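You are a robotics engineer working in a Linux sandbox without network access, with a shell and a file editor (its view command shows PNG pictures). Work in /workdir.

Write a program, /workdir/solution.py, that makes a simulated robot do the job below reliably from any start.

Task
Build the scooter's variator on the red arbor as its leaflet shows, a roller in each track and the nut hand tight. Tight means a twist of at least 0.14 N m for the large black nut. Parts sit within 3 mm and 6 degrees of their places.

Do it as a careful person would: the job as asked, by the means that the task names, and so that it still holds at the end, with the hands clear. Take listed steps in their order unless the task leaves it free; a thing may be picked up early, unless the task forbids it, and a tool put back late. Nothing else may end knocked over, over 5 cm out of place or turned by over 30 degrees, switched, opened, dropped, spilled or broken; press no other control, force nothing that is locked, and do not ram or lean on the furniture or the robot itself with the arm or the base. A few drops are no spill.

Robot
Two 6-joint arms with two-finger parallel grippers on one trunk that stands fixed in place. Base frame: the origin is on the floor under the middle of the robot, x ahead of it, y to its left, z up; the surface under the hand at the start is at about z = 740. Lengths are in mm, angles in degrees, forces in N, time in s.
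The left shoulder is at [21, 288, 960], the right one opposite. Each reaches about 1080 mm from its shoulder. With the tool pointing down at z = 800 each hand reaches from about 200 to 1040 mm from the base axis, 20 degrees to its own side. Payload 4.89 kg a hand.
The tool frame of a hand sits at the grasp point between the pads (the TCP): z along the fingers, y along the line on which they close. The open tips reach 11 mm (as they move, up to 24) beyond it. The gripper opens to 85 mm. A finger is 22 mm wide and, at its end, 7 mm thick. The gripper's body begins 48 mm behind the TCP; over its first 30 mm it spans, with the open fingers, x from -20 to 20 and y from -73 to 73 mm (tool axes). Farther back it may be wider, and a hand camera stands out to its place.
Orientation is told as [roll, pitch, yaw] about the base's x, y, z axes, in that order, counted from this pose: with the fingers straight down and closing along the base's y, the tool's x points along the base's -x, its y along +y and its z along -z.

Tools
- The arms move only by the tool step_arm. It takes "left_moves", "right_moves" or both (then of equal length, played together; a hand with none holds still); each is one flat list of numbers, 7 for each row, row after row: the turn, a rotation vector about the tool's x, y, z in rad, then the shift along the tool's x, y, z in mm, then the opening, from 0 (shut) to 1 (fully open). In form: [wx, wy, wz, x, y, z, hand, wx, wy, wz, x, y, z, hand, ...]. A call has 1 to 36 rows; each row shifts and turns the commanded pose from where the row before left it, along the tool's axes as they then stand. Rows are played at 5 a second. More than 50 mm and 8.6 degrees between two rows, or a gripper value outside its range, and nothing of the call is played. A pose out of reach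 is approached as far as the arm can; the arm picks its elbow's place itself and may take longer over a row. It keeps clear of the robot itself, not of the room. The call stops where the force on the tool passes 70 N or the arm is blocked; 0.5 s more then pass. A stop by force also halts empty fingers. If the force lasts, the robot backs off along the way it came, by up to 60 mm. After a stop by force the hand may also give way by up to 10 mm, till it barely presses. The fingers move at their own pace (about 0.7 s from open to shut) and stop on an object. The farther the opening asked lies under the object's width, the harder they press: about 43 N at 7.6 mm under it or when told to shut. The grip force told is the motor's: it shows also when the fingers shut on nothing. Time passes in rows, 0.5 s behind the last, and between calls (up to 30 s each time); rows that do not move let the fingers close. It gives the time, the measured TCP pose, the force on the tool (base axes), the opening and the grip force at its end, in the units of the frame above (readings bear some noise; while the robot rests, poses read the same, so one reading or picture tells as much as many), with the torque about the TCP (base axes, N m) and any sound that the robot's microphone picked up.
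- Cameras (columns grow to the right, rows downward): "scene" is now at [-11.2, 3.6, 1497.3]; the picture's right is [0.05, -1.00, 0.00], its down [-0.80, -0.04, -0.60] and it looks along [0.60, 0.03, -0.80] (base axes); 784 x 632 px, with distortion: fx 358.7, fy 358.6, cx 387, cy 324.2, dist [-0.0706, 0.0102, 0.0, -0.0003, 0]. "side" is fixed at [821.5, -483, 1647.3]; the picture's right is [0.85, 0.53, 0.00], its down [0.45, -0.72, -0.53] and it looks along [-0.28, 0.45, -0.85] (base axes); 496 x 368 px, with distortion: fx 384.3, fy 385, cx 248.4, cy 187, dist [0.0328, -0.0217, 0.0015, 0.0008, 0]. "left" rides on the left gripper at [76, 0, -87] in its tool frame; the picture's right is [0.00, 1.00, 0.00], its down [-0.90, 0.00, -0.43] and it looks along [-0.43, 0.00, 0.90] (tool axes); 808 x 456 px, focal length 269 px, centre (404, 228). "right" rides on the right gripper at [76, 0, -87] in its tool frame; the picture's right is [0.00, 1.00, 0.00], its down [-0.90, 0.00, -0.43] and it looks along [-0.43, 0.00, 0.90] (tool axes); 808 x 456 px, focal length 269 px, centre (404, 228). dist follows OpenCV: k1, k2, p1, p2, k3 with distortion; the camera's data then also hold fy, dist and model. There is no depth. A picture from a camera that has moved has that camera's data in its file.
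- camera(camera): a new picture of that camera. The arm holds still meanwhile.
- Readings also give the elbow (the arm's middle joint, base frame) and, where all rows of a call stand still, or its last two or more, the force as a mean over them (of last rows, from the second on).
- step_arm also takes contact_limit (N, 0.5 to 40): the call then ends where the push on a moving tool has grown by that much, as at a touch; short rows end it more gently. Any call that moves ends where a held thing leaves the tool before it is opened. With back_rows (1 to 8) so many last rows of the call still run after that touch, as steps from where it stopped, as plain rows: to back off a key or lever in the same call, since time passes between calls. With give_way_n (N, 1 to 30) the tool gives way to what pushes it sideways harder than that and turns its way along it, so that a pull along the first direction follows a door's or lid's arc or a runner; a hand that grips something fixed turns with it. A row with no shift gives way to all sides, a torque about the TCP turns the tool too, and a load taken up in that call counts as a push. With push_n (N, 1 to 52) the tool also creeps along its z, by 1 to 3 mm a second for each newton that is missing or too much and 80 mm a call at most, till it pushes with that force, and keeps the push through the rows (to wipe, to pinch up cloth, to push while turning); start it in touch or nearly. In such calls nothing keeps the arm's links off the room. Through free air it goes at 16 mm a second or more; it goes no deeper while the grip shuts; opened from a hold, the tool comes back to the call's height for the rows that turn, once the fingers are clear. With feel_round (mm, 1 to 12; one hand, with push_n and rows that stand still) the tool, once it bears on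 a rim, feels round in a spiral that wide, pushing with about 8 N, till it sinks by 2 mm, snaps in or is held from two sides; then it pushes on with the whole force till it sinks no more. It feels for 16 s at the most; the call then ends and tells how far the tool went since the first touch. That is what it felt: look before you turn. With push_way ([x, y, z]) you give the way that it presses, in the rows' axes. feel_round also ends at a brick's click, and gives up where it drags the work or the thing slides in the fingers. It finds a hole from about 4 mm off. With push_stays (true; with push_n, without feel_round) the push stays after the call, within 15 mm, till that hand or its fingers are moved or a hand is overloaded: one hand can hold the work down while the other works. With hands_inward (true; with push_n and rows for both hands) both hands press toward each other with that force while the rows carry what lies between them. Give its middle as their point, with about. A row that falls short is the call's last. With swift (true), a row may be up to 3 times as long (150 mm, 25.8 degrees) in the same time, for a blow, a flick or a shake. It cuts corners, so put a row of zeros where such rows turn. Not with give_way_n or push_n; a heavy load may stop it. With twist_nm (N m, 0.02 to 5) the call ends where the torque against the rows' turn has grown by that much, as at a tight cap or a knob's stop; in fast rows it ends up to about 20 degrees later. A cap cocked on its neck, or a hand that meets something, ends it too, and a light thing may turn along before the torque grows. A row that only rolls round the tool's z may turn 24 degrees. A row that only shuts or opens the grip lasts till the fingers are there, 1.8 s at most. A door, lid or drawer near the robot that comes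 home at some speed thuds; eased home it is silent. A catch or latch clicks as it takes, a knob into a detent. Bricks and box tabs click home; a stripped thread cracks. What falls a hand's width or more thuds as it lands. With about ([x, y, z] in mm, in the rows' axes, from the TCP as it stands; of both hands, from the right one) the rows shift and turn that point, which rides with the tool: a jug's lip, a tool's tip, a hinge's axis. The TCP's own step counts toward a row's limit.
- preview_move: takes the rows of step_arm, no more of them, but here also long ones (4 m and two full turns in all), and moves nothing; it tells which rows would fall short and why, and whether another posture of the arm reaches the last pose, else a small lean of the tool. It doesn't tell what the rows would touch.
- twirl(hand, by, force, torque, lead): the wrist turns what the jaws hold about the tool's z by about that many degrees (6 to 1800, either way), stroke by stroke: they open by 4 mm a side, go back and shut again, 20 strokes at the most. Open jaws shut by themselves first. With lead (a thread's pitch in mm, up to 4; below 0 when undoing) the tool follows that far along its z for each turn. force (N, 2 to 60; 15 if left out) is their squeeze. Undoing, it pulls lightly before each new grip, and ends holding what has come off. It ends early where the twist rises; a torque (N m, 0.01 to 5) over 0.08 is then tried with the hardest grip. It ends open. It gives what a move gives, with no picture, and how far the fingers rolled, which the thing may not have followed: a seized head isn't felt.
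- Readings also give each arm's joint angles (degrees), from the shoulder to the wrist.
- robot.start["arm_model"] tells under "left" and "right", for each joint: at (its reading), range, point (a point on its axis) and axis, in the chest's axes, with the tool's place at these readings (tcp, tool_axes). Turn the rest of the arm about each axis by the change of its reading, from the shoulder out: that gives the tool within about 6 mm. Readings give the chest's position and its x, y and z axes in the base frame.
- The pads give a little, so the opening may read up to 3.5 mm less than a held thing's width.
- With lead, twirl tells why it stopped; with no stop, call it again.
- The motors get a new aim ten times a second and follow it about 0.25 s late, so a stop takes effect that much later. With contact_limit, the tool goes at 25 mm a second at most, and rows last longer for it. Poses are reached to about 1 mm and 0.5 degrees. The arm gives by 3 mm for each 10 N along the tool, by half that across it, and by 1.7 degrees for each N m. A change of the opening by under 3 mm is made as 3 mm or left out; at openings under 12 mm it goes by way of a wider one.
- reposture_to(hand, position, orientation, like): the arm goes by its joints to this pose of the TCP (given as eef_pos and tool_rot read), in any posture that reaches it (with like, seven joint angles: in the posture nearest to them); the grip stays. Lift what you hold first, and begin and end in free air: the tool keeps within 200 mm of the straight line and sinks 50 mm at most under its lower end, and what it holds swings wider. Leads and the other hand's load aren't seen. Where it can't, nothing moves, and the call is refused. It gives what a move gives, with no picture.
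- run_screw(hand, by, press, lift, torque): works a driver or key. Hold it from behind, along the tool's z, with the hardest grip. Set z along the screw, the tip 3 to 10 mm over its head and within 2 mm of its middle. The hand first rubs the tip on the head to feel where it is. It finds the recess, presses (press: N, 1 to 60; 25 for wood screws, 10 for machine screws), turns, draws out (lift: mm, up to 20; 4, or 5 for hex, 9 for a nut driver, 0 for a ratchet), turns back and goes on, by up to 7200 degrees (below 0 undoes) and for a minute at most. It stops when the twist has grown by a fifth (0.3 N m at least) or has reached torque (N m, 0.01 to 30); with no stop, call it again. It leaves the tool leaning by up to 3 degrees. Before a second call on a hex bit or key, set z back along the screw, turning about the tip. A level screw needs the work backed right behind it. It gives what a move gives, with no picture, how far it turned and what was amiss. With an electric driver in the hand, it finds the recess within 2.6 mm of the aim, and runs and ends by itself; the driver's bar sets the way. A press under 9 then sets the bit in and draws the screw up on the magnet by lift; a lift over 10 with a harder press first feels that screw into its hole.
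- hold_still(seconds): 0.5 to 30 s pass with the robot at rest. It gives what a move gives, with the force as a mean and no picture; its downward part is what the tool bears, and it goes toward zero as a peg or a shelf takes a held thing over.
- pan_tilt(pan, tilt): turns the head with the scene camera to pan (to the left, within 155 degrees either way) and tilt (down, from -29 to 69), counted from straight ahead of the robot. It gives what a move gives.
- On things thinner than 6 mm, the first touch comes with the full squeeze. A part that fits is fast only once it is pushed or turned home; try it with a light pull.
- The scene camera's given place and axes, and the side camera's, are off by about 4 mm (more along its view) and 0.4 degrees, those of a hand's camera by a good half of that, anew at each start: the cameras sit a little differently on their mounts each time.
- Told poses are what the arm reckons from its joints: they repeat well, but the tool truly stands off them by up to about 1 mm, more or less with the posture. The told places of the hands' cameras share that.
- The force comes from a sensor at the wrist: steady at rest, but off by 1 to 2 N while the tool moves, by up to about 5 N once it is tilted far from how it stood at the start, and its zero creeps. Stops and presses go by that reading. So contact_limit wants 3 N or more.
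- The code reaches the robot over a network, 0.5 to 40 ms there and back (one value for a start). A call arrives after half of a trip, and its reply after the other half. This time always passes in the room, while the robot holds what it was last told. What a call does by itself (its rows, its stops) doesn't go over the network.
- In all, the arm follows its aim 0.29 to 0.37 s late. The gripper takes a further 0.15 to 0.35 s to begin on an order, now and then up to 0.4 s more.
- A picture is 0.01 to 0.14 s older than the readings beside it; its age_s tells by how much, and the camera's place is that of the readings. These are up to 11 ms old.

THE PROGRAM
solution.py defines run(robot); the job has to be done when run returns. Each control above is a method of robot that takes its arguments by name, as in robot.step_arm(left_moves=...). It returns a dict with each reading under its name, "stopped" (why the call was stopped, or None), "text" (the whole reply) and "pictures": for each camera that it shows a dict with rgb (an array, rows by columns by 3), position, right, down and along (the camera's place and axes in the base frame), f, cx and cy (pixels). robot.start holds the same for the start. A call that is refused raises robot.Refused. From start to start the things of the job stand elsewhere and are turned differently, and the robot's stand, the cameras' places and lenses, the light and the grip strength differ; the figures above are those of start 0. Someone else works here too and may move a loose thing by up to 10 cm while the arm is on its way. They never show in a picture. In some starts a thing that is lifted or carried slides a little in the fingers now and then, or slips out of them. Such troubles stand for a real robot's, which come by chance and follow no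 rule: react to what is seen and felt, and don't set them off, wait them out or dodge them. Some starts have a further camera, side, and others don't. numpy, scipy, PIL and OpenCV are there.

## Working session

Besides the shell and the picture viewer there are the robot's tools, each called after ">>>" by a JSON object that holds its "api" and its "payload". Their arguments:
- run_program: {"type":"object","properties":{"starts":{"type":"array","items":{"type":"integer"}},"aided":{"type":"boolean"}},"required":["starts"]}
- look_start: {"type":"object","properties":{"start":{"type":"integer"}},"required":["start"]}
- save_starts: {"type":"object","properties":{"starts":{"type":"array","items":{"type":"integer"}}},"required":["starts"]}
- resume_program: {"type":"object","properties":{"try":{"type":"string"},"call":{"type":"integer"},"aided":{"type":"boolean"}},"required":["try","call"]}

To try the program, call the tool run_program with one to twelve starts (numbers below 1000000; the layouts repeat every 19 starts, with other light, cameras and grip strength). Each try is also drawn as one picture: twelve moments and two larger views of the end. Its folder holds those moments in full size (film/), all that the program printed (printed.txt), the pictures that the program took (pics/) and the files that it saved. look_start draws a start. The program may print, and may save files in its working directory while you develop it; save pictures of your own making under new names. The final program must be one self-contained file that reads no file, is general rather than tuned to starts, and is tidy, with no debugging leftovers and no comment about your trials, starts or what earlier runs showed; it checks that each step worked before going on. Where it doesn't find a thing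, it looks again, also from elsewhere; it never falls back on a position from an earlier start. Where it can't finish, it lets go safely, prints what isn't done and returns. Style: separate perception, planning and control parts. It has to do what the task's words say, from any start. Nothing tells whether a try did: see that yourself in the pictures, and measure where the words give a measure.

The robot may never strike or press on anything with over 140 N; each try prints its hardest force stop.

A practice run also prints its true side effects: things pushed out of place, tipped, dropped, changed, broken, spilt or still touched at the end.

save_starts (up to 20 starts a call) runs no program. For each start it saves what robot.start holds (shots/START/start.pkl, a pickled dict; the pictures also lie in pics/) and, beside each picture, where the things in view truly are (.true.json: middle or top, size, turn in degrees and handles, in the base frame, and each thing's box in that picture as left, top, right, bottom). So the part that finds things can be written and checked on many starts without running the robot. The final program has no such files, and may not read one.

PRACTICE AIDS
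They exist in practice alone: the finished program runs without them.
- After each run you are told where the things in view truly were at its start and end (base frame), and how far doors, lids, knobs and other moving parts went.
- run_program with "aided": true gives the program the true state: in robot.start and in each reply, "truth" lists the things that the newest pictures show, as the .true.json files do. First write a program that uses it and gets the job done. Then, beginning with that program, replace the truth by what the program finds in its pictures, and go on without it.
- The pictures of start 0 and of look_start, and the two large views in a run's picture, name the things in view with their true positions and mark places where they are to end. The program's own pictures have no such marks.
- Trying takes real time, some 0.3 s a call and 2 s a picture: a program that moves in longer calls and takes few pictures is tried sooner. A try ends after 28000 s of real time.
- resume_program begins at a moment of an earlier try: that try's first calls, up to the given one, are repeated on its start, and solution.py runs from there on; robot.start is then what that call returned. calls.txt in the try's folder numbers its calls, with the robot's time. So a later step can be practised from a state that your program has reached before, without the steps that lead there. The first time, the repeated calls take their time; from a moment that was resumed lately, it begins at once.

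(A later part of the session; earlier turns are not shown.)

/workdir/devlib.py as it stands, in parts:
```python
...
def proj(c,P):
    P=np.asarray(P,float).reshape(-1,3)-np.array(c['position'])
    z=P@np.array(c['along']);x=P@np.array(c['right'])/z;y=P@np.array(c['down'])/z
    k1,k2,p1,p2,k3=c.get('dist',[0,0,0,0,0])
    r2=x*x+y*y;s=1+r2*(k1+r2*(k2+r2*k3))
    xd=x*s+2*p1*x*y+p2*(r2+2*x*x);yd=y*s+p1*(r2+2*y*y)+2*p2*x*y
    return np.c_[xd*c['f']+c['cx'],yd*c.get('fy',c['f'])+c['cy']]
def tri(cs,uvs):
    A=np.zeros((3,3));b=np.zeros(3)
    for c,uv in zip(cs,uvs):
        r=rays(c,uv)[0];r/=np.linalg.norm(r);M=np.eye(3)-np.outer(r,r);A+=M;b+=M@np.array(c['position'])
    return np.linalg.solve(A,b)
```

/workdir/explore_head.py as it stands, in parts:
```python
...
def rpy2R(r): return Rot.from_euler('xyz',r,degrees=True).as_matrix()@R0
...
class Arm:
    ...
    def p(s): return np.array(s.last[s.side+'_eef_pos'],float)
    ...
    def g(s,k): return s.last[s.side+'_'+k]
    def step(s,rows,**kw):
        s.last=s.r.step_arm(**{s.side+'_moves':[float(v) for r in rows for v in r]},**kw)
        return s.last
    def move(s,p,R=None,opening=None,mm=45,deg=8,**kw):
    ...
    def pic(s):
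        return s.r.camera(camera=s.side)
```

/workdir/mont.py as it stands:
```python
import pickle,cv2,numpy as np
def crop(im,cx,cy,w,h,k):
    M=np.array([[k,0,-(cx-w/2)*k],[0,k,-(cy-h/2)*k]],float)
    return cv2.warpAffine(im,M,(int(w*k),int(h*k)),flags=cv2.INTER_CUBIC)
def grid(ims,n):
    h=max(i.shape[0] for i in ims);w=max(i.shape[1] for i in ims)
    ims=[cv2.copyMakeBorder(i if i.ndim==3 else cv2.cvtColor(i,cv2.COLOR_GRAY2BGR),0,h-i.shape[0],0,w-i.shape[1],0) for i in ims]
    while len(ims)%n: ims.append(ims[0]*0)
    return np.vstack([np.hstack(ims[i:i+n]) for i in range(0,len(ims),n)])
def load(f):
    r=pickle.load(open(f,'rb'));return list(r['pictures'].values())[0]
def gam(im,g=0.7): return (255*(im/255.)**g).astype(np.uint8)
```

View /workdir/tmp/a.png

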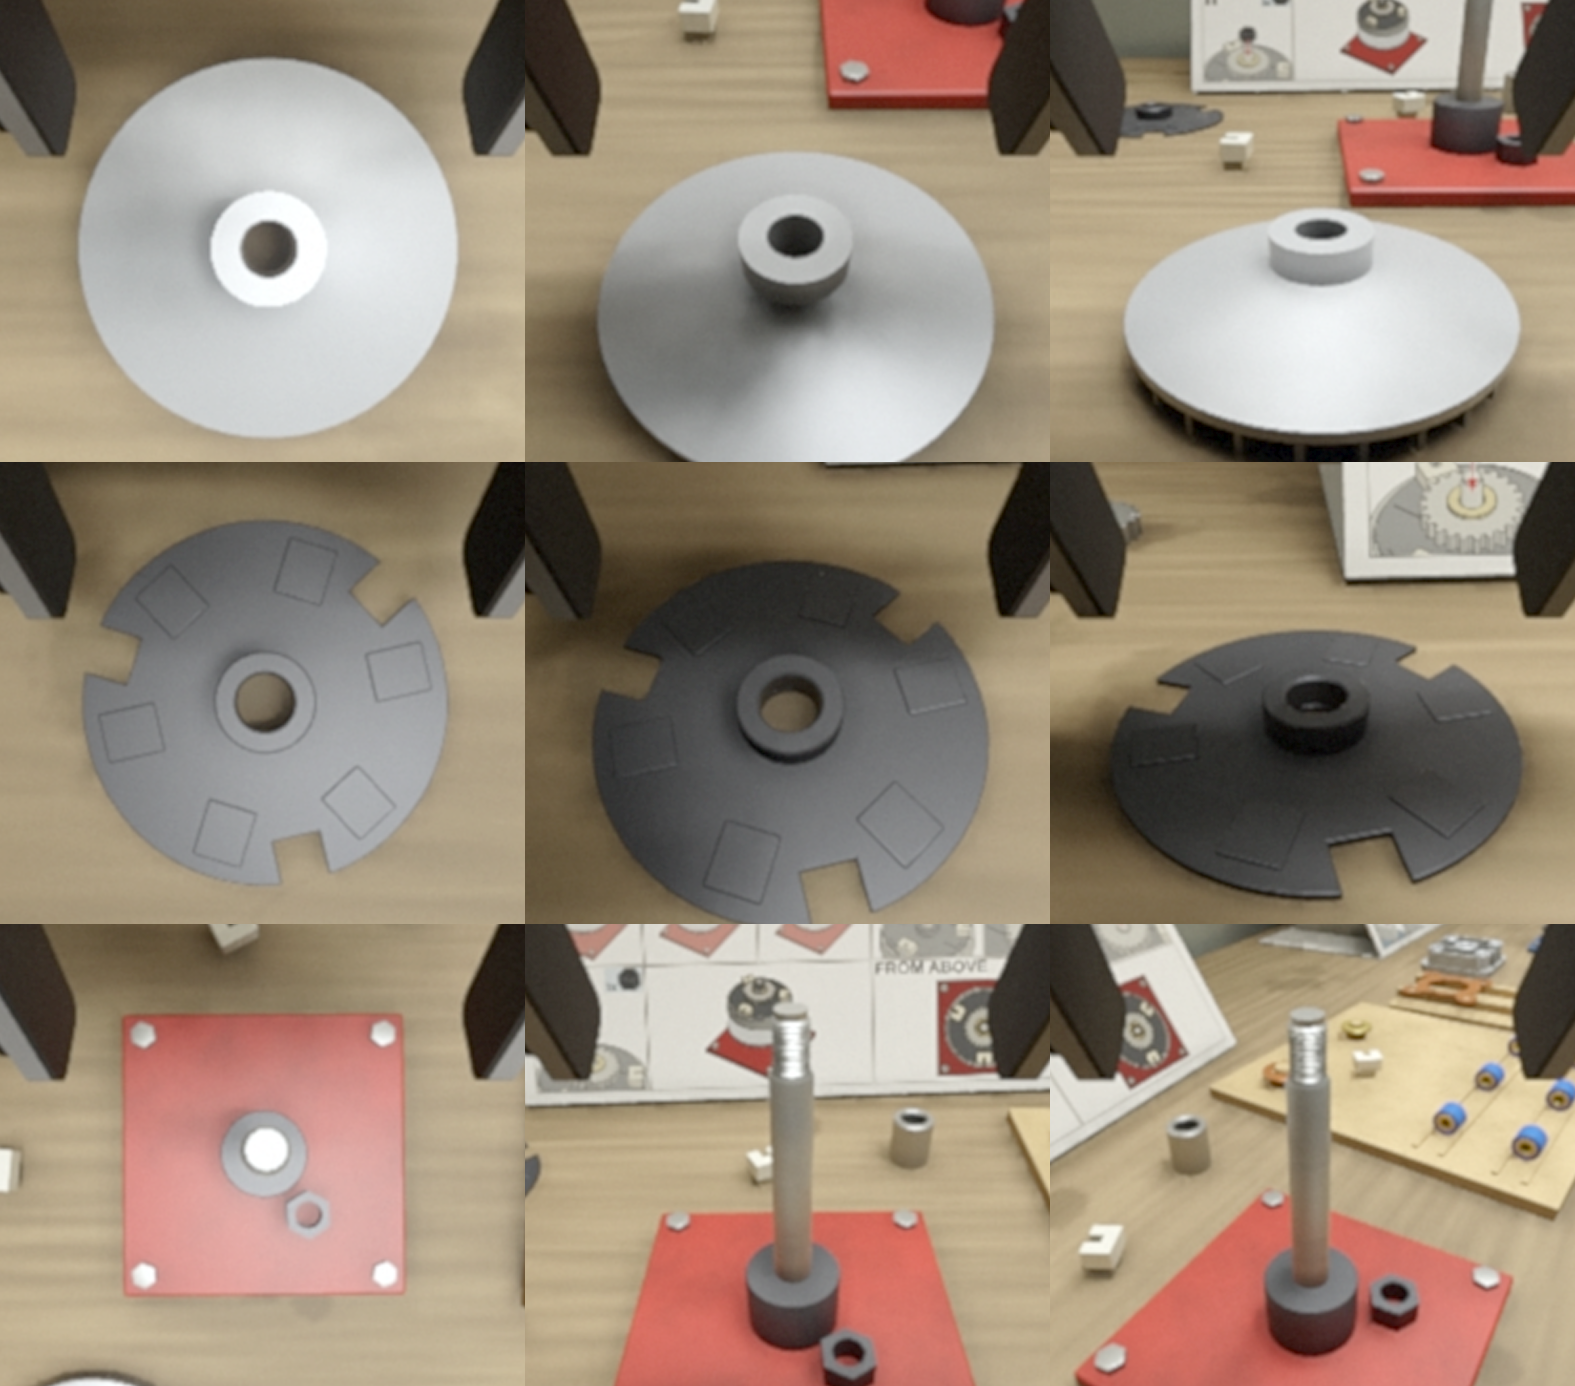

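View /workdir/tmp/b.png

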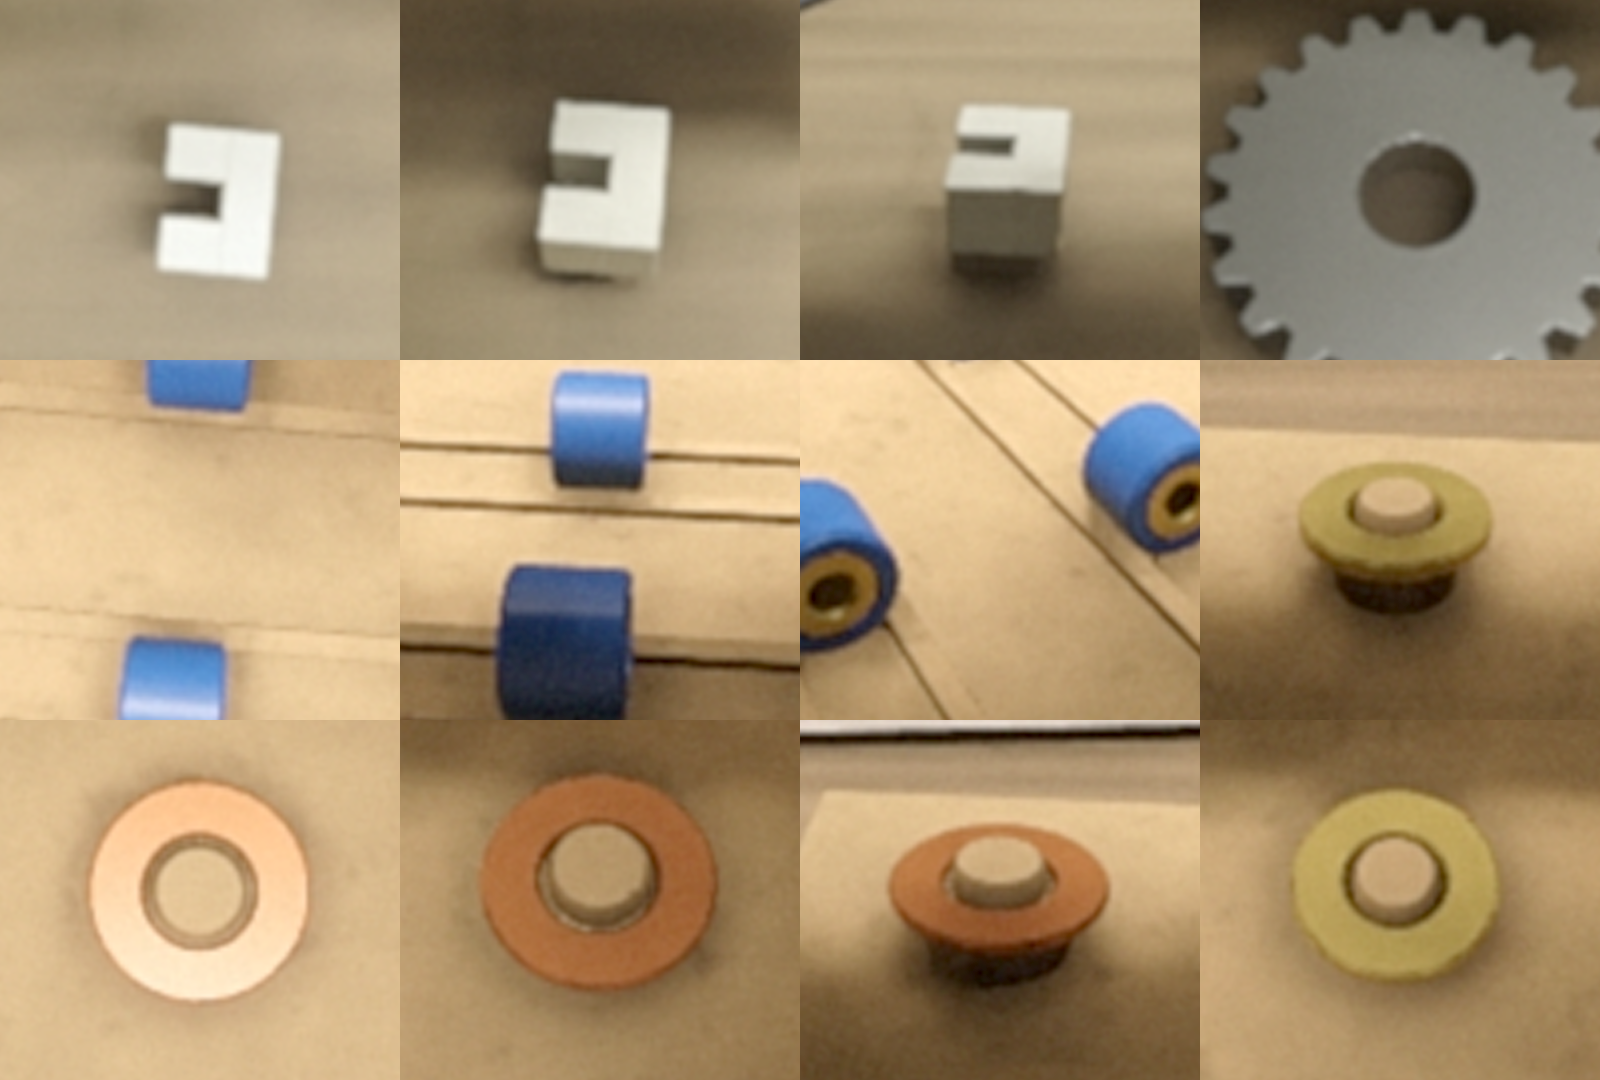

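```bash
cd /workdir; python3 -c "
from mont import *
from devlib import *
d='runs/003_start0/'
r=pickle.load(open(d+'arbor_-30_-60.pkl','rb'))
print(r['truth'] if not isinstance(r['truth'],list) else [(t['name'],t['centre']) for t in r['truth']])
print(r['truth'][0] if isinstance(r['truth'],list) else '')
def px(x,y,col,row,w=250,h=220,k=2.1):
    u=(x-col*int(w*k))/k+404-w/2; v=(y-row*int(h*k))/k+228-h/2
    return [807-u,455-v]
A=[load(d+n+'.pkl') for n in ['arbor_25_0','arbor_-30_0','arbor_-30_-60']]
print('tip',tri(A,[px(265,1150,0,2),px(791,1012,1,2),px(1309,1016,2,2)]))
print('bolt',tri(A,[px(142,1034,0,2),px(678,1219,1,2),px(1272,1197,2,2)][:2]+[px(1110,1356,2,2)]))
print('nut',tri(A,[px(308,1214,0,2),px(849,1352,1,2),px(1394,1292,2,2)]))
tip=tri(A,[px(265,1150,0,2),px(791,1012,1,2),px(1309,1016,2,2)])
c=A[1]
for z in (750,770,772,774,776,780,850,855,860,865,870,875,880):
    u=proj(c,[tip[0],tip[1],z])[0]; print(z,(807-u[0]-279)*2.1+525,(455-u[1]-118)*2.1+924)
"
```

```text
[('vaned pulley face', [429.0, 74.0, 757.0]), ('ribbed roller cup', [426.0, 348.0, 760.0]), ('notched ramp plate', [696.0, 192.0, 746.0]), ('starter gear', [843.0, 303.0, 745.0]), ('wide copper shim', [719.0, -186.0, 760.0]), ('steel drive sleeve', [719.0, -81.0, 755.0]), ('gold washer', [711.0, -289.0, 760.0]), ('blue roller weight', [542.0, -177.0, 759.0]), ('blue roller weight', [536.0, -247.0, 759.0]), ('blue roller weight', [531.0, -317.0, 759.0]), ('blue roller weight', [592.0, -181.0, 759.0]), ('blue roller weight', [586.0, -251.0, 759.0]), ('blue roller weight', [581.0, -321.0, 759.0]), ('cream slide piece', [584.0, 117.0, 749.0]), ('cream slide piece', [671.0, -226.0, 759.0]), ('cream slide piece', [699.0, 6.0, 749.0])]
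{'name': 'vaned pulley face', 'centre': [429.0, 74.0, 757.0], 'size': [112.0, 112.0, 34.0], 'yaw': -81.0, 'tilt': 0, 'foot_top_z': [740.0, 774.0]}
tip [588.08740109 -10.87502036 878.43658279]
bolt [645.47986461  45.86805863 749.9340565 ]
nut [560.3439106  -31.56250242 758.93210433]
750 790.7394587133047 1312.2302624037848
770 790.6193045022292 1278.4579077152343
772 790.6066172906847 1274.8918486944597
774 790.5938004473944 1271.2893534201926
776 790.5808519753855 1267.6498605930644
780 790.5545519501025 1260.2575788392624
850 789.9863452999252 1100.5488482472433
855 789.9359552004422 1086.385446920765
860 789.8839155879705 1071.7584085962608
865 789.8301441199009 1056.6445888182232
870 789.7745528802325 1041.0192765894699
875 789.7170478999088 1024.8560595497904
880 789.65752862675 1008.126674986965
```

```bash
cd /workdir
cat explore_head.py > solution.py; cat >> solution.py <<'EOF'
def run(robot):
    L=Arm(robot,'left');Rr=Arm(robot,'right')
    A=Rr
    t=np.array([430,-200,850.]);R=rpy2R([0,0,20])
    A.move(t,R)
    for i in range(3):
        A.step([[0,0,0,0,0,0,1]]); print('still',A.g('eef_pos'),A.g('tool_rot'),A.last['clock'])
    for i in range(5): A.move(t,R)
    for i in range(6):
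        A.step([[0,0,0,0.3,0,0,1]]); print('x+0.3',A.g('eef_pos'),A.g('tool_rot'),A.last['clock'])
    for i in range(6):
        A.step([[0,0,0,-0.3,0,0,1]]); print('x-0.3',A.g('eef_pos'),A.g('tool_rot'),A.last['clock'])
    for i in range(4):
        A.step([[0,0,0,0,0,10,1]]); print('z+10',A.g('eef_pos'),A.g('tool_rot'),A.last['clock'])
    for i in range(2):
        A.step([[0,0,0,0,0,-2,1]]*10); print('z-20',A.g('eef_pos'),A.g('tool_rot'),A.last['clock'])
    for o in (1,0.7,0.45,0.35,0.25,0.15,0):
        A.move([430,-200,780],R,opening=o)
        A.step([[0,0,0,0,0,0,o]]*3)
        A.pic()
        r=A.step([[0,0,0,0,0,2,o]]*20,contact_limit=4)
        print('touch',o,A.g('eef_pos'),A.g('force'),A.g('grip_width'),r['stopped'],r['clock'])
        A.step([[0,0,0,0,0,0,o]]*3)
        print('  after',o,A.g('eef_pos'),A.g('force'),A.g('grip_width'))
    print(r['text'])
    A.move([430,-200,900],R)
    r=robot.preview_move(right_moves=[0,0,0,-900,0,0,1]); print(r)
    r=robot.preview_move(right_moves=[0,0,0,-90,0,0,1]); print(r)
EOF
```

```text
(no output)
```

>>> {"api": "run_program", "payload": {"starts": [0], "aided": true}}

```text
start 0: the program ran to its end; ended at 75 s after 65 calls; force stops 0; side effects: none; picture: runs/004_start0/film.png
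truly, at the start (base frame, mm): vaned pulley face middle [429.0, 74.0, 757.0], turned -81.0 degrees; ribbed roller cup middle [426.0, 348.0, 760.0], turned 135.0 degrees; notched ramp plate middle [696.0, 192.0, 746.0], turned 163.0 degrees; starter gear middle [843.0, 303.0, 745.0], turned 98.0 degrees; wide copper shim middle [719.0, -186.0, 760.0], turned -94.0 degrees; steel drive sleeve middle [719.0, -81.0, 755.0], turned 23.0 degrees; gold washer middle [711.0, -289.0, 760.0], turned -94.0 degrees; blue roller weight middle [542.0, -177.0, 759.0], turned -4.0 degrees; blue roller weight middle [536.0, -247.0, 759.0], turned -4.0 degrees; blue roller weight middle [531.0, -317.0, 759.0], turned -4.0 degrees; blue roller weight middle [592.0, -181.0, 759.0], turned -4.0 degrees; blue roller weight middle [586.0, -251.0, 759.0], turned -4.0 degrees; blue roller weight middle [581.0, -321.0, 759.0], turned -4.0 degrees; cream slide piece middle [584.0, 117.0, 749.0], turned 85.0 degrees; cream slide piece middle [671.0, -226.0, 759.0], turned -50.0 degrees; cream slide piece middle [699.0, 6.0, 749.0], turned 27.0 degrees
truly, at the end (base frame, mm): vaned pulley face middle [429.0, 74.0, 757.0], turned -81.0 degrees; ribbed roller cup middle [426.0, 348.0, 760.0], turned 135.0 degrees; notched ramp plate middle [696.0, 192.0, 746.0], turned 163.0 degrees; starter gear middle [843.0, 303.0, 745.0], turned 98.0 degrees; wide copper shim middle [719.0, -186.0, 760.0], turned -94.0 degrees; steel drive sleeve middle [719.0, -81.0, 755.0], turned 23.0 degrees; gold washer middle [711.0, -289.0, 760.0], turned -94.0 degrees; blue roller weight middle [542.0, -177.0, 759.0], turned -4.0 degrees; blue roller weight middle [536.0, -247.0, 759.0], turned -4.0 degrees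; blue roller weight middle [531.0, -317.0, 759.0], turned -4.0 degrees; blue roller weight middle [592.0, -181.0, 759.0], turned -4.0 degrees; blue roller weight middle [586.0, -251.0, 759.0], turned -4.0 degrees; blue roller weight middle [581.0, -321.0, 759.0], turned -4.0 degrees; cream slide piece middle [584.0, 117.0, 749.0], turned 85.0 degrees; cream slide piece middle [671.0, -226.0, 759.0], turned -50.0 degrees; cream slide piece middle [699.0, 6.0, 749.0], turned 27.0 degrees
_z': [740.0, 757.0]}], 'pictures': {}}
{'stopped': None, 'text': 'every row is in reach', 'every row is in reach': '', 'truth': [{'name': 'vaned pulley face', 'centre': [429.0, 74.0, 757.0], 'size': [112.0, 112.0, 34.0], 'yaw': -81.0, 'tilt': 0, 'foot_top_z': [740.0, 774.0]}, {'name': 'ribbed roller cup', 'centre': [426.0, 348.0, 760.0], 'size': [112.0, 112.0, 40.0], 'yaw': 135.0, 'tilt': 0, 'foot_top_z': [740.0, 780.0]}, {'name': 'notched ramp plate', 'centre': [696.0, 192.0, 746.0], 'size': [102.0, 100.0, 12.0], 'yaw': 163.0, 'tilt': 0, 'foot_top_z': [740.0, 751.0]}, {'name': 'starter gear', 'centre': [843.0, 303.0, 745.0], 'size': [56.0, 56.0, 10.0], 'yaw': 98.0, 'tilt': 0, 'foot_top_z': [740.0, 750.0]}, {'name': 'wide copper shim', 'centre': [719.0, -186.0, 760.0], 'size': [31.0, 31.0, 2.0], 'yaw': -94.0, 'tilt': 0, 'foot_top_z': [759.0, 761.0]}, {'name': 'steel drive sleeve', 'centre': [719.0, -81.0, 755.0], 'size': [24.0, 24.0, 30.0], 'yaw': 23.0, 'tilt': 0, 'foot_top_z': [740.0, 770.0]}, {'name': 'gold washer', 'centre': [711.0, -289.0, 760.0], 'size': [27.0, 27.0, 3.0], 'yaw': -94.0, 'tilt': 0, 'foot_top_z': [759.0, 762.0]}, {'name': 'blue roller weight', 'centre': [542.0, -177.0, 759.0], 'size': [18.0, 18.0, 14.0], 'yaw': -4.0, 'tilt': 90, 'foot_top_z': [749.0, 769.0]}, {'name':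 'blue roller weight', 'centre': [536.0, -247.0, 759.0], 'size': [18.0, 18.0, 14.0], 'yaw': -4.0, 'tilt': 90, 'foot_top_z': [749.0, 769.0]}, {'name': 'blue roller weight', 'centre': [531.0, -317.0, 759.0], 'size': [18.0, 18.0, 14.0], 'yaw': -4.0, 'tilt': 90, 'foot_top_z': [749.0, 769.0]}, {'name': 'blue roller weight', 'centre': [592.0, -181.0, 759.0], 'size': [18.0, 18.0, 14.0], 'yaw': -4.0, 'tilt': 90, 'foot_top_z': [749.0, 769.0]}, {'name': 'blue roller weight', 'centre': [586.0, -251.0, 759.0], 'size': [18.0, 18.0, 14.0], 'yaw': -4.0, 'tilt': 90, 'foot_top_z': [749.0, 769.0]}, {'name': 'blue roller weight', 'centre': [581.0, -321.0, 759.0], 'size': [18.0, 18.0, 14.0], 'yaw': -4.0, 'tilt': 90, 'foot_top_z': [749.0, 769.0]}, {'name': 'cream slide piece', 'centre': [584.0, 117.0, 749.0], 'size': [14.0, 19.0, 18.0], 'yaw': 85.0, 'tilt': 0, 'foot_top_z': [740.0, 757.0]}, {'name': 'cream slide piece', 'centre': [671.0, -226.0, 759.0], 'size': [14.0, 19.0, 18.0], 'yaw': -50.0, 'tilt': 0, 'foot_top_z': [750.0, 767.0]}, {'name': 'cream slide piece', 'centre': [699.0, 6.0, 749.0], 'size': [14.0, 19.0, 18.0], 'yaw': 27.0, 'tilt': 0, 'foot_top_z': [740.0, 757.0]}], 'pictures': {}}
```

```bash
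cd /workdir; grep -v "^left_\|^chest\|^head" runs/004_start0/printed.txt | cut -c1-420 | sed 's/right move//' | head -80
```

```text
 [ 430. -200.  850.] [ 0.  0. 20.] -> [429.5, -199.7, 850.1] [-0.1, -0.1, 19.9] [0.3, 0.2, 0.5] 85.1 None 2.1
still [429.6, -199.9, 850.2] [-0.1, -0.1, 19.8] 2.9
still [429.6, -199.9, 850.2] [-0.1, -0.1, 19.8] 3.7
still [429.6, -199.9, 850.2] [-0.1, -0.1, 19.8] 4.6
 [ 430. -200.  850.] [ 0.  0. 20.] -> [430.5, -200.0, 849.9] [-0.1, -0.1, 20.4] [0.4, 0.1, 0.1] 85.1 None 5.4
 [ 430. -200.  850.] [ 0.  0. 20.] -> [429.7, -200.0, 850.2] [0.1, 0.4, 19.8] [0.4, 0.3, 0.2] 85.1 None 6.2
 [ 430. -200.  850.] [ 0.  0. 20.] -> [430.7, -200.1, 850.1] [-0.1, -0.1, 19.8] [0.5, 0.0, 0.1] 85.1 None 7.0
 [ 430. -200.  850.] [ 0.  0. 20.] -> [429.4, -200.2, 850.1] [0.4, -0.3, 20.3] [0.6, 0.0, 0.1] 85.1 None 7.8
 [ 430. -200.  850.] [ 0.  0. 20.] -> [430.4, -198.9, 850.2] [-0.1, -0.1, 19.8] [0.4, 0.2, 0.1] 85.1 None 8.7
x+0.3 [430.4, -199.0, 850.1] [0.0, -0.1, 19.8] 9.5
x+0.3 [429.4, -200.1, 850.2] [0.0, -0.1, 19.8] 10.3
x+0.3 [429.4, -200.1, 850.2] [0.0, -0.1, 19.8] 11.1
x+0.3 [429.4, -200.1, 850.2] [0.0, -0.1, 19.8] 12.0
x+0.3 [428.4, -199.9, 849.1] [0.0, -0.1, 19.8] 12.8
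x+0.3 [428.4, -199.9, 849.2] [0.0, -0.1, 19.8] 13.6
x-0.3 [428.4, -199.9, 849.2] [0.0, -0.1, 19.8] 14.4
x-0.3 [428.4, -199.9, 849.2] [0.0, -0.1, 19.8] 15.2
x-0.3 [429.5, -200.0, 849.1] [0.0, -0.1, 19.8] 16.1
x-0.3 [429.4, -200.0, 849.1] [0.0, -0.1, 19.8] 16.9
x-0.3 [429.4, -200.0, 849.1] [0.0, -0.1, 19.8] 17.7
x-0.3 [430.5, -199.9, 849.1] [0.0, -0.1, 19.8] 18.5
z+10 [430.3, -200.2, 839.6] [0.0, -0.1, 19.8] 19.4
z+10 [430.2, -199.9, 829.5] [0.0, -0.1, 19.8] 20.2
z+10 [430.3, -199.9, 820.0] [0.0, -0.1, 19.8] 21.0
z+10 [429.5, -199.9, 809.4] [0.0, -0.1, 19.8] 21.8
z-20 [430.0, -199.8, 829.5] [0.0, -0.1, 19.8] 24.4
z-20 [430.0, -199.8, 849.4] [0.0, -0.1, 19.8] 27.1
 [ 430. -200.  780.] [ 0.  0. 20.] -> [429.4, -199.5, 780.6] [0.0, 0.2, 19.9] [0.6, 0.6, 1.1] 85.1 None 28.1
touch 1 [430.2, -200.3, 750.8] [0.3, 0.4, 0.7] 85.1 stopped in row 17 (right hand): the force on the tool changed by as much as was asked; the commanded pose now lies on the row's line, as far along as the tool got 33.3
  after 1 [430.2, -200.2, 750.8] [0.1, 0.4, 0.4] 85.1
 [ 430. -200.  780.] [ 0.  0. 20.] -> [429.6, -200.1, 779.8] [0.0, 0.1, 20.3] [-0.1, -0.2, 0.0] 59.2 None 35.9
touch 0.7 [430.1, -200.1, 758.9] [1.0, 0.6, 0.7] 59.2 stopped in row 13 (right hand): the force on the tool changed by as much as was asked; the commanded pose now lies on the row's line, as far along as the tool got 40.2
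  after 0.7 [430.0, -200.1, 758.9] [0.7, 0.1, 0.7] 59.2
 [ 430. -200.  780.] [ 0.  0. 20.] -> [429.2, -200.0, 780.1] [0.0, 0.0, 19.8] [0.7, 0.3, -0.1] 38.5 None 42.9
touch 0.45 [429.2, -199.9, 762.5] [0.6, 0.5, 0.6] 38.5 stopped in row 11 (right hand): the force on the tool changed by as much as was asked; the commanded pose now lies on the row's line, as far along as the tool got 46.9
  after 0.45 [429.1, -199.9, 762.5] [0.1, 0.1, 0.3] 38.5
 [ 430. -200.  780.] [ 0.  0. 20.] -> [430.3, -199.9, 780.3] [0.0, 0.0, 20.3] [0.1, 0.6, 0.0] 30.3 None 49.5
touch 0.35 [430.5, -199.9, 763.5] [0.9, 0.8, 0.1] 30.3 stopped in row 10 (right hand): the force on the tool changed by as much as was asked; the commanded pose now lies on the row's line, as far along as the tool got 53.4
  after 0.35 [430.5, -199.9, 763.5] [0.9, 0.5, -0.3] 30.3
 [ 430. -200.  780.] [ 0.  0. 20.] -> [429.7, -199.7, 779.9] [0.0, 0.0, 19.8] [1.0, 0.6, -0.7] 21.1 None 56.0
touch 0.25 [429.8, -199.8, 764.1] [1.4, 0.3, 1.1] 21.1 stopped in row 10 (right hand): the force on the tool changed by as much as was asked; the commanded pose now lies on the row's line, as far along as the tool got 59.8
  after 0.25 [429.8, -199.8, 764.1] [1.1, 0.6, 0.9] 21.1
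 [ 430. -200.  780.] [ 0.  0. 20.] -> [430.1, -200.6, 779.9] [0.0, 0.0, 19.8] [0.2, 0.6, -0.7] 12.6 None 62.5
touch 0.15 [430.2, -200.6, 764.1] [0.7, 0.5, 1.1] 12.6 stopped in row 10 (right hand): the force on the tool changed by as much as was asked; the commanded pose now lies on the row's line, as far along as the tool got 66.3
  after 0.15 [430.2, -200.5, 764.1] [0.6, -0.2, 0.7] 12.6
 [ 430. -200.  780.] [ 0.  0. 20.] -> [429.6, -199.8, 780.3] [0.0, 0.0, 20.3] [0.7, 0.5, -0.1] 0.0 None 68.9
touch 0 [430.2, -199.7, 763.6] [1.1, 0.5, 0.2] 0.0 stopped in row 10 (right hand): the force on the tool changed by as much as was asked; the commanded pose now lies on the row's line, as far along as the tool got 72.7
  after 0 [430.1, -199.7, 763.6] [0.9, 0.8, 0.0] 0.0
clock: 72.7
right_eef_pos: [430.2, -199.7, 763.6]
right_tool_rot: [0.0, 0.0, 20.3]
right_force: [1.1, 0.5, 0.2]
right_wrist_torque: [-0.05, 0.11, 0.01]
right_grip_width: 0.0
right_grip_force: 31.2
right_joint angles: [12.6, 19.6, 0.0, 135.2, 154.7, 90.0, -7.7]
right_elbow: [196.9, -382.2, 1359.9]
right joints allow a turn about the tool's z of: [180.0, -160.0]
stopped in row 10 (right hand): the force on the tool changed by as much as was asked; the commanded pose now lies on the row's line, as far along as the tool got
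 [ 430. -200.  900.] [ 0.  0. 20.] -> [429.8, -199.7, 900.3] [0.0, 0.0, 20.3] [0.3, 0.3, -0.2] 0.0 None 75.4
{'stopped': None, 'text': 'right hand would fall short: row 1 (row 1: joint 3 at its end (1 is at the shoulder); short by 420.0 mm and 0.0 degrees; no clear posture reaches the last pose from here)', 'right hand would fall short': 'row 1 (row 1: joint 3 at its end (1 is at the shoulder); short by 420.0 mm and 0.0 degrees; no clear posture reaches the last pose from here)', 'truth': [{'name': 'vaned pulley face', 'cen
{'stopped': None, 'text': 'every row is in reach', 'every row is in reach': '', 'truth': [{'name': 'vaned pulley face', 'centre': [429.0, 74.0, 757.0], 'size': [112.0, 112.0, 34.0], 'yaw': -81.0, 'tilt': 0, 'foot_top_z': [740.0, 774.0]}, {'name': 'ribbed roller cup', 'centre': [426.0, 348.0, 760.0], 'size': [112.0, 112.0, 40.0], 'yaw': 135.0, 'tilt': 0, 'foot_top_z': [740.0, 780.0]}, {'name': 'notched ramp plate', 'c
```

```bash
cd /workdir
cat explore_head.py > solution.py; cat >> solution.py <<'EOF'
def rays(c,uv):
    uv=np.asarray(uv,float).reshape(-1,2)
    K=np.array([[c['f'],0,c['cx']],[0,c.get('fy',c['f']),c['cy']],[0,0,1]])
    d=np.array(c.get('dist',[0,0,0,0,0]),float)
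    n=cv2.undistortPoints(uv.reshape(-1,1,2),K,d).reshape(-1,2)
    return n[:,:1]*np.array(c['right'])+n[:,1:]*np.array(c['down'])+np.array(c['along'])
def onz(c,uv,z):
    r=rays(c,uv);p=np.array(c['position'])
    return p+r*((z-p[2])/r[:,2:])
def run(robot):
    import builtins,io,contextlib
    with contextlib.redirect_stdout(io.StringIO()): main(robot)
def main(robot):
    L=Arm(robot,'left');Rr=Arm(robot,'right')
    c=robot.start['pictures']['scene'];im=c['rgb'].astype(float)+8
    m=((im[...,0]/im[...,1]>1.9)&(im[...,0]>50)).astype(np.uint8)
    m=cv2.morphologyEx(m,cv2.MORPH_CLOSE,np.ones((5,5)))
    n,lab,st,ce=cv2.connectedComponentsWithStats(m)
    k=1+np.argmax(st[1:,4]); ys,xs=np.nonzero(lab==k)
    P=onz(c,np.c_[xs,ys],750)[:,:2].astype(np.float32)
    arb=np.array(cv2.minAreaRect(P)[0])
    data={'arb':arb,'pics':{}}
    def shot(A,name):
        A.step([[0,0,0,0,0,0,A.open]])
        r=A.pic();p=dict(r['pictures'][A.side]);p['tcp']=A.p;p['R']=A.R;p['width']=A.g('grip_width');p['side']=A.side
        p['rgb']=cv2.imencode('.png',p['rgb'])[1]
        data['pics'][name]=p
        for t in r.get('truth',[]): data.setdefault('truth',{})[(t['name'],tuple(t['centre']))]=t
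    Rr.move([430,-520,1100],rpy2R([0,0,0]))
    for A,sg in ((L,1),(Rr,-1)):
        for y,xs in ((sg*130+30,(480,660,840)),(sg*350+30,(840,660,480))):
            for x in xs:
                A.move([x,y,1040],rpy2R([0,0,0])); shot(A,'survey_%d_%d'%(x,y))
        for o in (1,0.45):
            A.move([400,sg*200,1040],opening=o);A.step([[0,0,0,0,0,0,A.open]]*2);shot(A,'fingers_%s_%g'%(A.side,o))
        A.move([arb[0],arb[1],1000],opening=1)
        for yaw in (0,-90,90):
            A.move([arb[0],arb[1],915],rpy2R([0,0,yaw])); shot(A,'arbor_%s_%d'%(A.side,yaw))
        A.move([arb[0],arb[1],1000],rpy2R([0,0,0]))
        A.move([430,sg*520,1100])
    pickle.dump(data,open('data.pkl','wb'))
EOF
```

```text
(no output)
```

>>> {"api": "run_program", "payload": {"starts": [0,3,8,14], "aided": true}}

```text
start 0: the program ran to its end; ended at 72 s after 77 calls; force stops 0; side effects: none; picture: runs/005_start0/film.png
truly, at the start (base frame, mm): vaned pulley face middle [429.0, 74.0, 757.0], turned -81.0 degrees; ribbed roller cup middle [426.0, 348.0, 760.0], turned 135.0 degrees; notched ramp plate middle [696.0, 192.0, 746.0], turned 163.0 degrees; starter gear middle [843.0, 303.0, 745.0], turned 98.0 degrees; wide copper shim middle [719.0, -186.0, 760.0], turned -94.0 degrees; steel drive sleeve middle [719.0, -81.0, 755.0], turned 23.0 degrees; gold washer middle [711.0, -289.0, 760.0], turned -94.0 degrees; blue roller weight middle [542.0, -177.0, 759.0], turned -4.0 degrees; blue roller weight middle [536.0, -247.0, 759.0], turned -4.0 degrees; blue roller weight middle [531.0, -317.0, 759.0], turned -4.0 degrees; blue roller weight middle [592.0, -181.0, 759.0], turned -4.0 degrees; blue roller weight middle [586.0, -251.0, 759.0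], turned -4.0 degrees; blue roller weight middle [581.0, -321.0, 759.0], turned -4.0 degrees; cream slide piece middle [584.0, 117.0, 749.0], turned 85.0 degrees; cream slide piece middle [671.0, -226.0, 759.0], turned -50.0 degrees; cream slide piece middle [699.0, 6.0, 749.0], turned 27.0 degrees
truly, at the end (base frame, mm): vaned pulley face middle [429.0, 74.0, 757.0], turned -81.0 degrees; ribbed roller cup middle [426.0, 348.0, 760.0], turned 135.0 degrees; notched ramp plate middle [696.0, 192.0, 746.0], turned 163.0 degrees; starter gear middle [843.0, 303.0, 745.0], turned 98.0 degrees; wide copper shim middle [719.0, -186.0, 760.0], turned -94.0 degrees; steel drive sleeve middle [719.0, -81.0, 755.0], turned 23.0 degrees; gold washer middle [711.0, -289.0, 760.0], turned -94.0 degrees; blue roller weight middle [542.0, -177.0, 759.0], turned -4.0 degrees; blue roller weight middle [536.0, -247.0, 759.0], turned -4.0 degrees; blue roller weight middle [531.0, -317.0, 759.0], turned -4.0 degrees; blue roller weight middle [592.0, -181.0, 759.0], turned -4.0 degrees; blue roller weight middle [586.0, -251.0, 759.0], turned -4.0 degrees; blue roller weight middle [581.0, -321.0, 759.0], turned -4.0 degrees; cream slide piece middle [584.0, 117.0, 749.0], turned 85.0 degrees; cream slide piece middle [671.0, -226.0, 759.0], turned -50.0 degrees; cream slide piece middle [699.0, 6.0, 749.0], turned 27.0 degrees

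start 3: the program ran to its end; ended at 72 s after 77 calls; force stops 0; side effects: none; picture: runs/005_start3/film.png
truly, at the start (base frame, mm): vaned pulley face middle [453.0, 45.0, 757.0], turned -160.0 degrees; ribbed roller cup middle [391.0, 201.0, 760.0], turned -57.0 degrees; notched ramp plate middle [746.0, -79.0, 746.0], turned -86.0 degrees; starter gear middle [671.0, 382.0, 745.0], turned 24.0 degrees; wide copper shim middle [757.0, -200.0, 760.0], turned -81.0 degrees; steel drive sleeve middle [819.0, -407.0, 751.0], turned 4.0 degrees; gold washer middle [773.0, -302.0, 760.0], turned -81.0 degrees; blue roller weight middle [582.0, -233.0, 759.0], turned 9.0 degrees; blue roller weight middle [593.0, -302.0, 759.0], turned 9.0 degrees; blue roller weight middle [604.0, -371.0, 759.0], turned 9.0 degrees; blue roller weight middle [632.0, -225.0, 759.0], turned 9.0 degrees; blue roller weight middle [643.0, -294.0, 759.0], turned 9.0 degrees; blue roller weight middle [654.0, -363.0, 759.0], turned 9.0 degrees; cream slide piece middle [770.0, -367.0, 759.0], turned 116.0 degrees; cream slide piece middle [459.0, -318.0, 749.0], turned -38.0 degrees; cream slide piece middle [469.0, -193.0, 749.0], turned -78.0 degrees
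truly, at the end (base frame, mm): vaned pulley face middle [453.0, 45.0, 757.0], turned -160.0 degrees; ribbed roller cup middle [391.0, 201.0, 760.0], turned -57.0 degrees; notched ramp plate middle [746.0, -79.0, 746.0], turned -86.0 degrees; starter gear middle [671.0, 382.0, 745.0], turned 24.0 degrees; wide copper shim middle [757.0, -200.0, 760.0], turned -81.0 degrees; steel drive sleeve middle [819.0, -407.0, 751.0], turned 4.0 degrees; gold washer middle [773.0, -302.0, 760.0], turned -81.0 degrees; blue roller weight middle [582.0, -233.0, 759.0], turned 9.0 degrees; blue roller weight middle [593.0, -302.0, 759.0], turned 9.0 degrees; blue roller weight middle [604.0, -371.0, 759.0], turned 9.0 degrees; blue roller weight middle [632.0, -225.0, 759.0], turned 9.0 degrees; blue roller weight middle [643.0, -294.0, 759.0], turned 9.0 degrees; blue roller weight middle [654.0, -363.0, 759.0], turned 9.0 degrees; cream slide piece middle [770.0, -367.0, 759.0], turned 116.0 degrees; cream slide piece middle [459.0, -318.0, 749.0], turned -38.0 degrees; cream slide piece middle [469.0, -193.0, 749.0], turned -78.0 degrees

start 8: the program ran to its end; ended at 93 s after 77 calls; force stops 0; side effects: none; picture: runs/005_start8/film.png
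truly, at the start (base frame, mm): vaned pulley face middle [557.0, 226.0, 757.0], turned 11.0 degrees; ribbed roller cup middle [604.0, 403.0, 760.0], turned 159.0 degrees; notched ramp plate middle [720.0, 236.0, 746.0], turned -9.0 degrees; starter gear middle [775.0, 116.0, 745.0], turned -180.0 degrees; wide copper shim middle [674.0, -74.0, 760.0], turned -85.0 degrees; steel drive sleeve middle [692.0, -281.0, 751.0], turned 6.0 degrees; gold washer middle [683.0, -176.0, 760.0], turned -85.0 degrees; blue roller weight middle [498.0, -95.0, 759.0], turned 5.0 degrees; blue roller weight middle [504.0, -165.0, 759.0], turned 5.0 degrees; blue roller weight middle [510.0, -234.0, 759.0], turned 5.0 degrees; blue roller weight middle [547.0, -90.0, 759.0], turned 5.0 degrees; blue roller weight middle [554.0, -160.0, 759.0], turned 5.0 degrees; blue roller weight middle [560.0, -230.0, 759.0], turned 5.0 degrees; cream slide piece middle [680.0, 92.0, 759.0], turned -119.0 degrees; cream slide piece middle [489.0, -125.0, 759.0], turned -175.0 degrees; cream slide piece middle [755.0, 38.0, 749.0], turned 133.0 degrees
truly, at the end (base frame, mm): vaned pulley face middle [557.0, 226.0, 757.0], turned 11.0 degrees; ribbed roller cup middle [604.0, 403.0, 760.0], turned 159.0 degrees; notched ramp plate middle [720.0, 236.0, 746.0], turned -9.0 degrees; starter gear middle [775.0, 116.0, 745.0], turned -180.0 degrees; wide copper shim middle [674.0, -74.0, 760.0], turned -85.0 degrees; steel drive sleeve middle [692.0, -281.0, 751.0], turned 6.0 degrees; gold washer middle [683.0, -176.0, 760.0], turned -85.0 degrees; blue roller weight middle [498.0, -95.0, 759.0], turned 5.0 degrees; blue roller weight middle [504.0, -165.0, 759.0], turned 5.0 degrees; blue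 roller weight middle [510.0, -234.0, 759.0], turned 5.0 degrees; blue roller weight middle [547.0, -90.0, 759.0], turned 5.0 degrees; blue roller weight middle [554.0, -160.0, 759.0], turned 5.0 degrees; blue roller weight middle [560.0, -230.0, 759.0], turned 5.0 degrees; cream slide piece middle [680.0, 92.0, 759.0], turned -119.0 degrees; cream slide piece middle [489.0, -125.0, 759.0], turned -175.0 degrees; cream slide piece middle [755.0, 38.0, 749.0], turned 133.0 degrees

start 14: the program ran to its end; ended at 75 s after 77 calls; force stops 0; side effects: none; picture: runs/005_start14/film.png
truly, at the start (base frame, mm): vaned pulley face middle [490.0, 132.0, 757.0], turned 77.0 degrees; ribbed roller cup middle [830.0, 436.0, 760.0], turned 16.0 degrees; notched ramp plate middle [742.0, 261.0, 746.0], turned -100.0 degrees; starter gear middle [604.0, 253.0, 745.0], turned 111.0 degrees; wide copper shim middle [797.0, -33.0, 760.0], turned -83.0 degrees; steel drive sleeve middle [560.0, -171.0, 755.0], turned 112.0 degrees; gold washer middle [809.0, -135.0, 760.0], turned -83.0 degrees; blue roller weight middle [621.0, -60.0, 759.0], turned 7.0 degrees; blue roller weight middle [630.0, -129.0, 759.0], turned 7.0 degrees; blue roller weight middle [638.0, -199.0, 759.0], turned 7.0 degrees; blue roller weight middle [671.0, -54.0, 759.0], turned 7.0 degrees; blue roller weight middle [679.0, -123.0, 759.0], turned 7.0 degrees; blue roller weight middle [688.0, -192.0, 759.0], turned 7.0 degrees; cream slide piece middle [709.0, 251.0, 750.0], turned -41.0 degrees; cream slide piece middle [746.0, 16.0, 749.0], turned 160.0 degrees; cream slide piece middle [913.0, -162.0, 749.0], turned -163.0 degrees
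truly, at the end (base frame, mm): vaned pulley face middle [490.0, 132.0, 757.0], turned 77.0 degrees; ribbed roller cup middle [830.0, 436.0, 760.0], turned 16.0 degrees; notched ramp plate middle [742.0, 261.0, 746.0], turned -100.0 degrees; starter gear middle [604.0, 253.0, 745.0], turned 111.0 degrees; wide copper shim middle [797.0, -33.0, 760.0], turned -83.0 degrees; steel drive sleeve middle [560.0, -171.0, 755.0], turned 112.0 degrees; gold washer middle [809.0, -135.0, 760.0], turned -83.0 degrees; blue roller weight middle [621.0, -60.0, 759.0], turned 7.0 degrees; blue roller weight middle [630.0, -129.0, 759.0], turned 7.0 degrees; blue roller weight middle [638.0, -199.0, 759.0], turned 7.0 degrees; blue roller weight middle [671.0, -54.0, 759.0], turned 7.0 degrees; blue roller weight middle [679.0, -123.0, 759.0], turned 7.0 degrees; blue roller weight middle [688.0, -192.0, 759.0], turned 7.0 degrees; cream slide piece middle [709.0, 251.0, 750.0], turned -41.0 degrees; cream slide piece middle [746.0, 16.0, 749.0], turned 160.0 degrees; cream slide piece middle [913.0, -162.0, 749.0], turned -163.0 degrees
```

```bash
cd /workdir; ls runs; df -h . | tail -1
```

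```text
002_start0
003_start0
004_start0
005_start0
005_start14
005_start3
005_start8
/dev/vda        252G  1.7G   80G   3% /
```

```bash
cd /workdir; cat >> mont.py <<'EOF'
def data(run):
    d=pickle.load(open(f'runs/{run}/data.pkl','rb'))
    for p in d['pics'].values(): p['rgb']=cv2.imdecode(p['rgb'],1)
    return d
def bgr(p): return p['rgb'][::-1,::-1,::-1].copy()
EOF
python3 -c "
from mont import *
ims=[]
for s,ns in ((3,['survey_660_-320','survey_660_160']),(8,['survey_480_-100','survey_660_160']),(14,['survey_660_160','survey_840_-100'])):
    d=data(f'005_start{s}')
    ims+=[bgr(d['pics'][n]) for n in ns]
cv2.imwrite('tmp/a.png',grid(ims,2))
"
```

```text
(no output)
```

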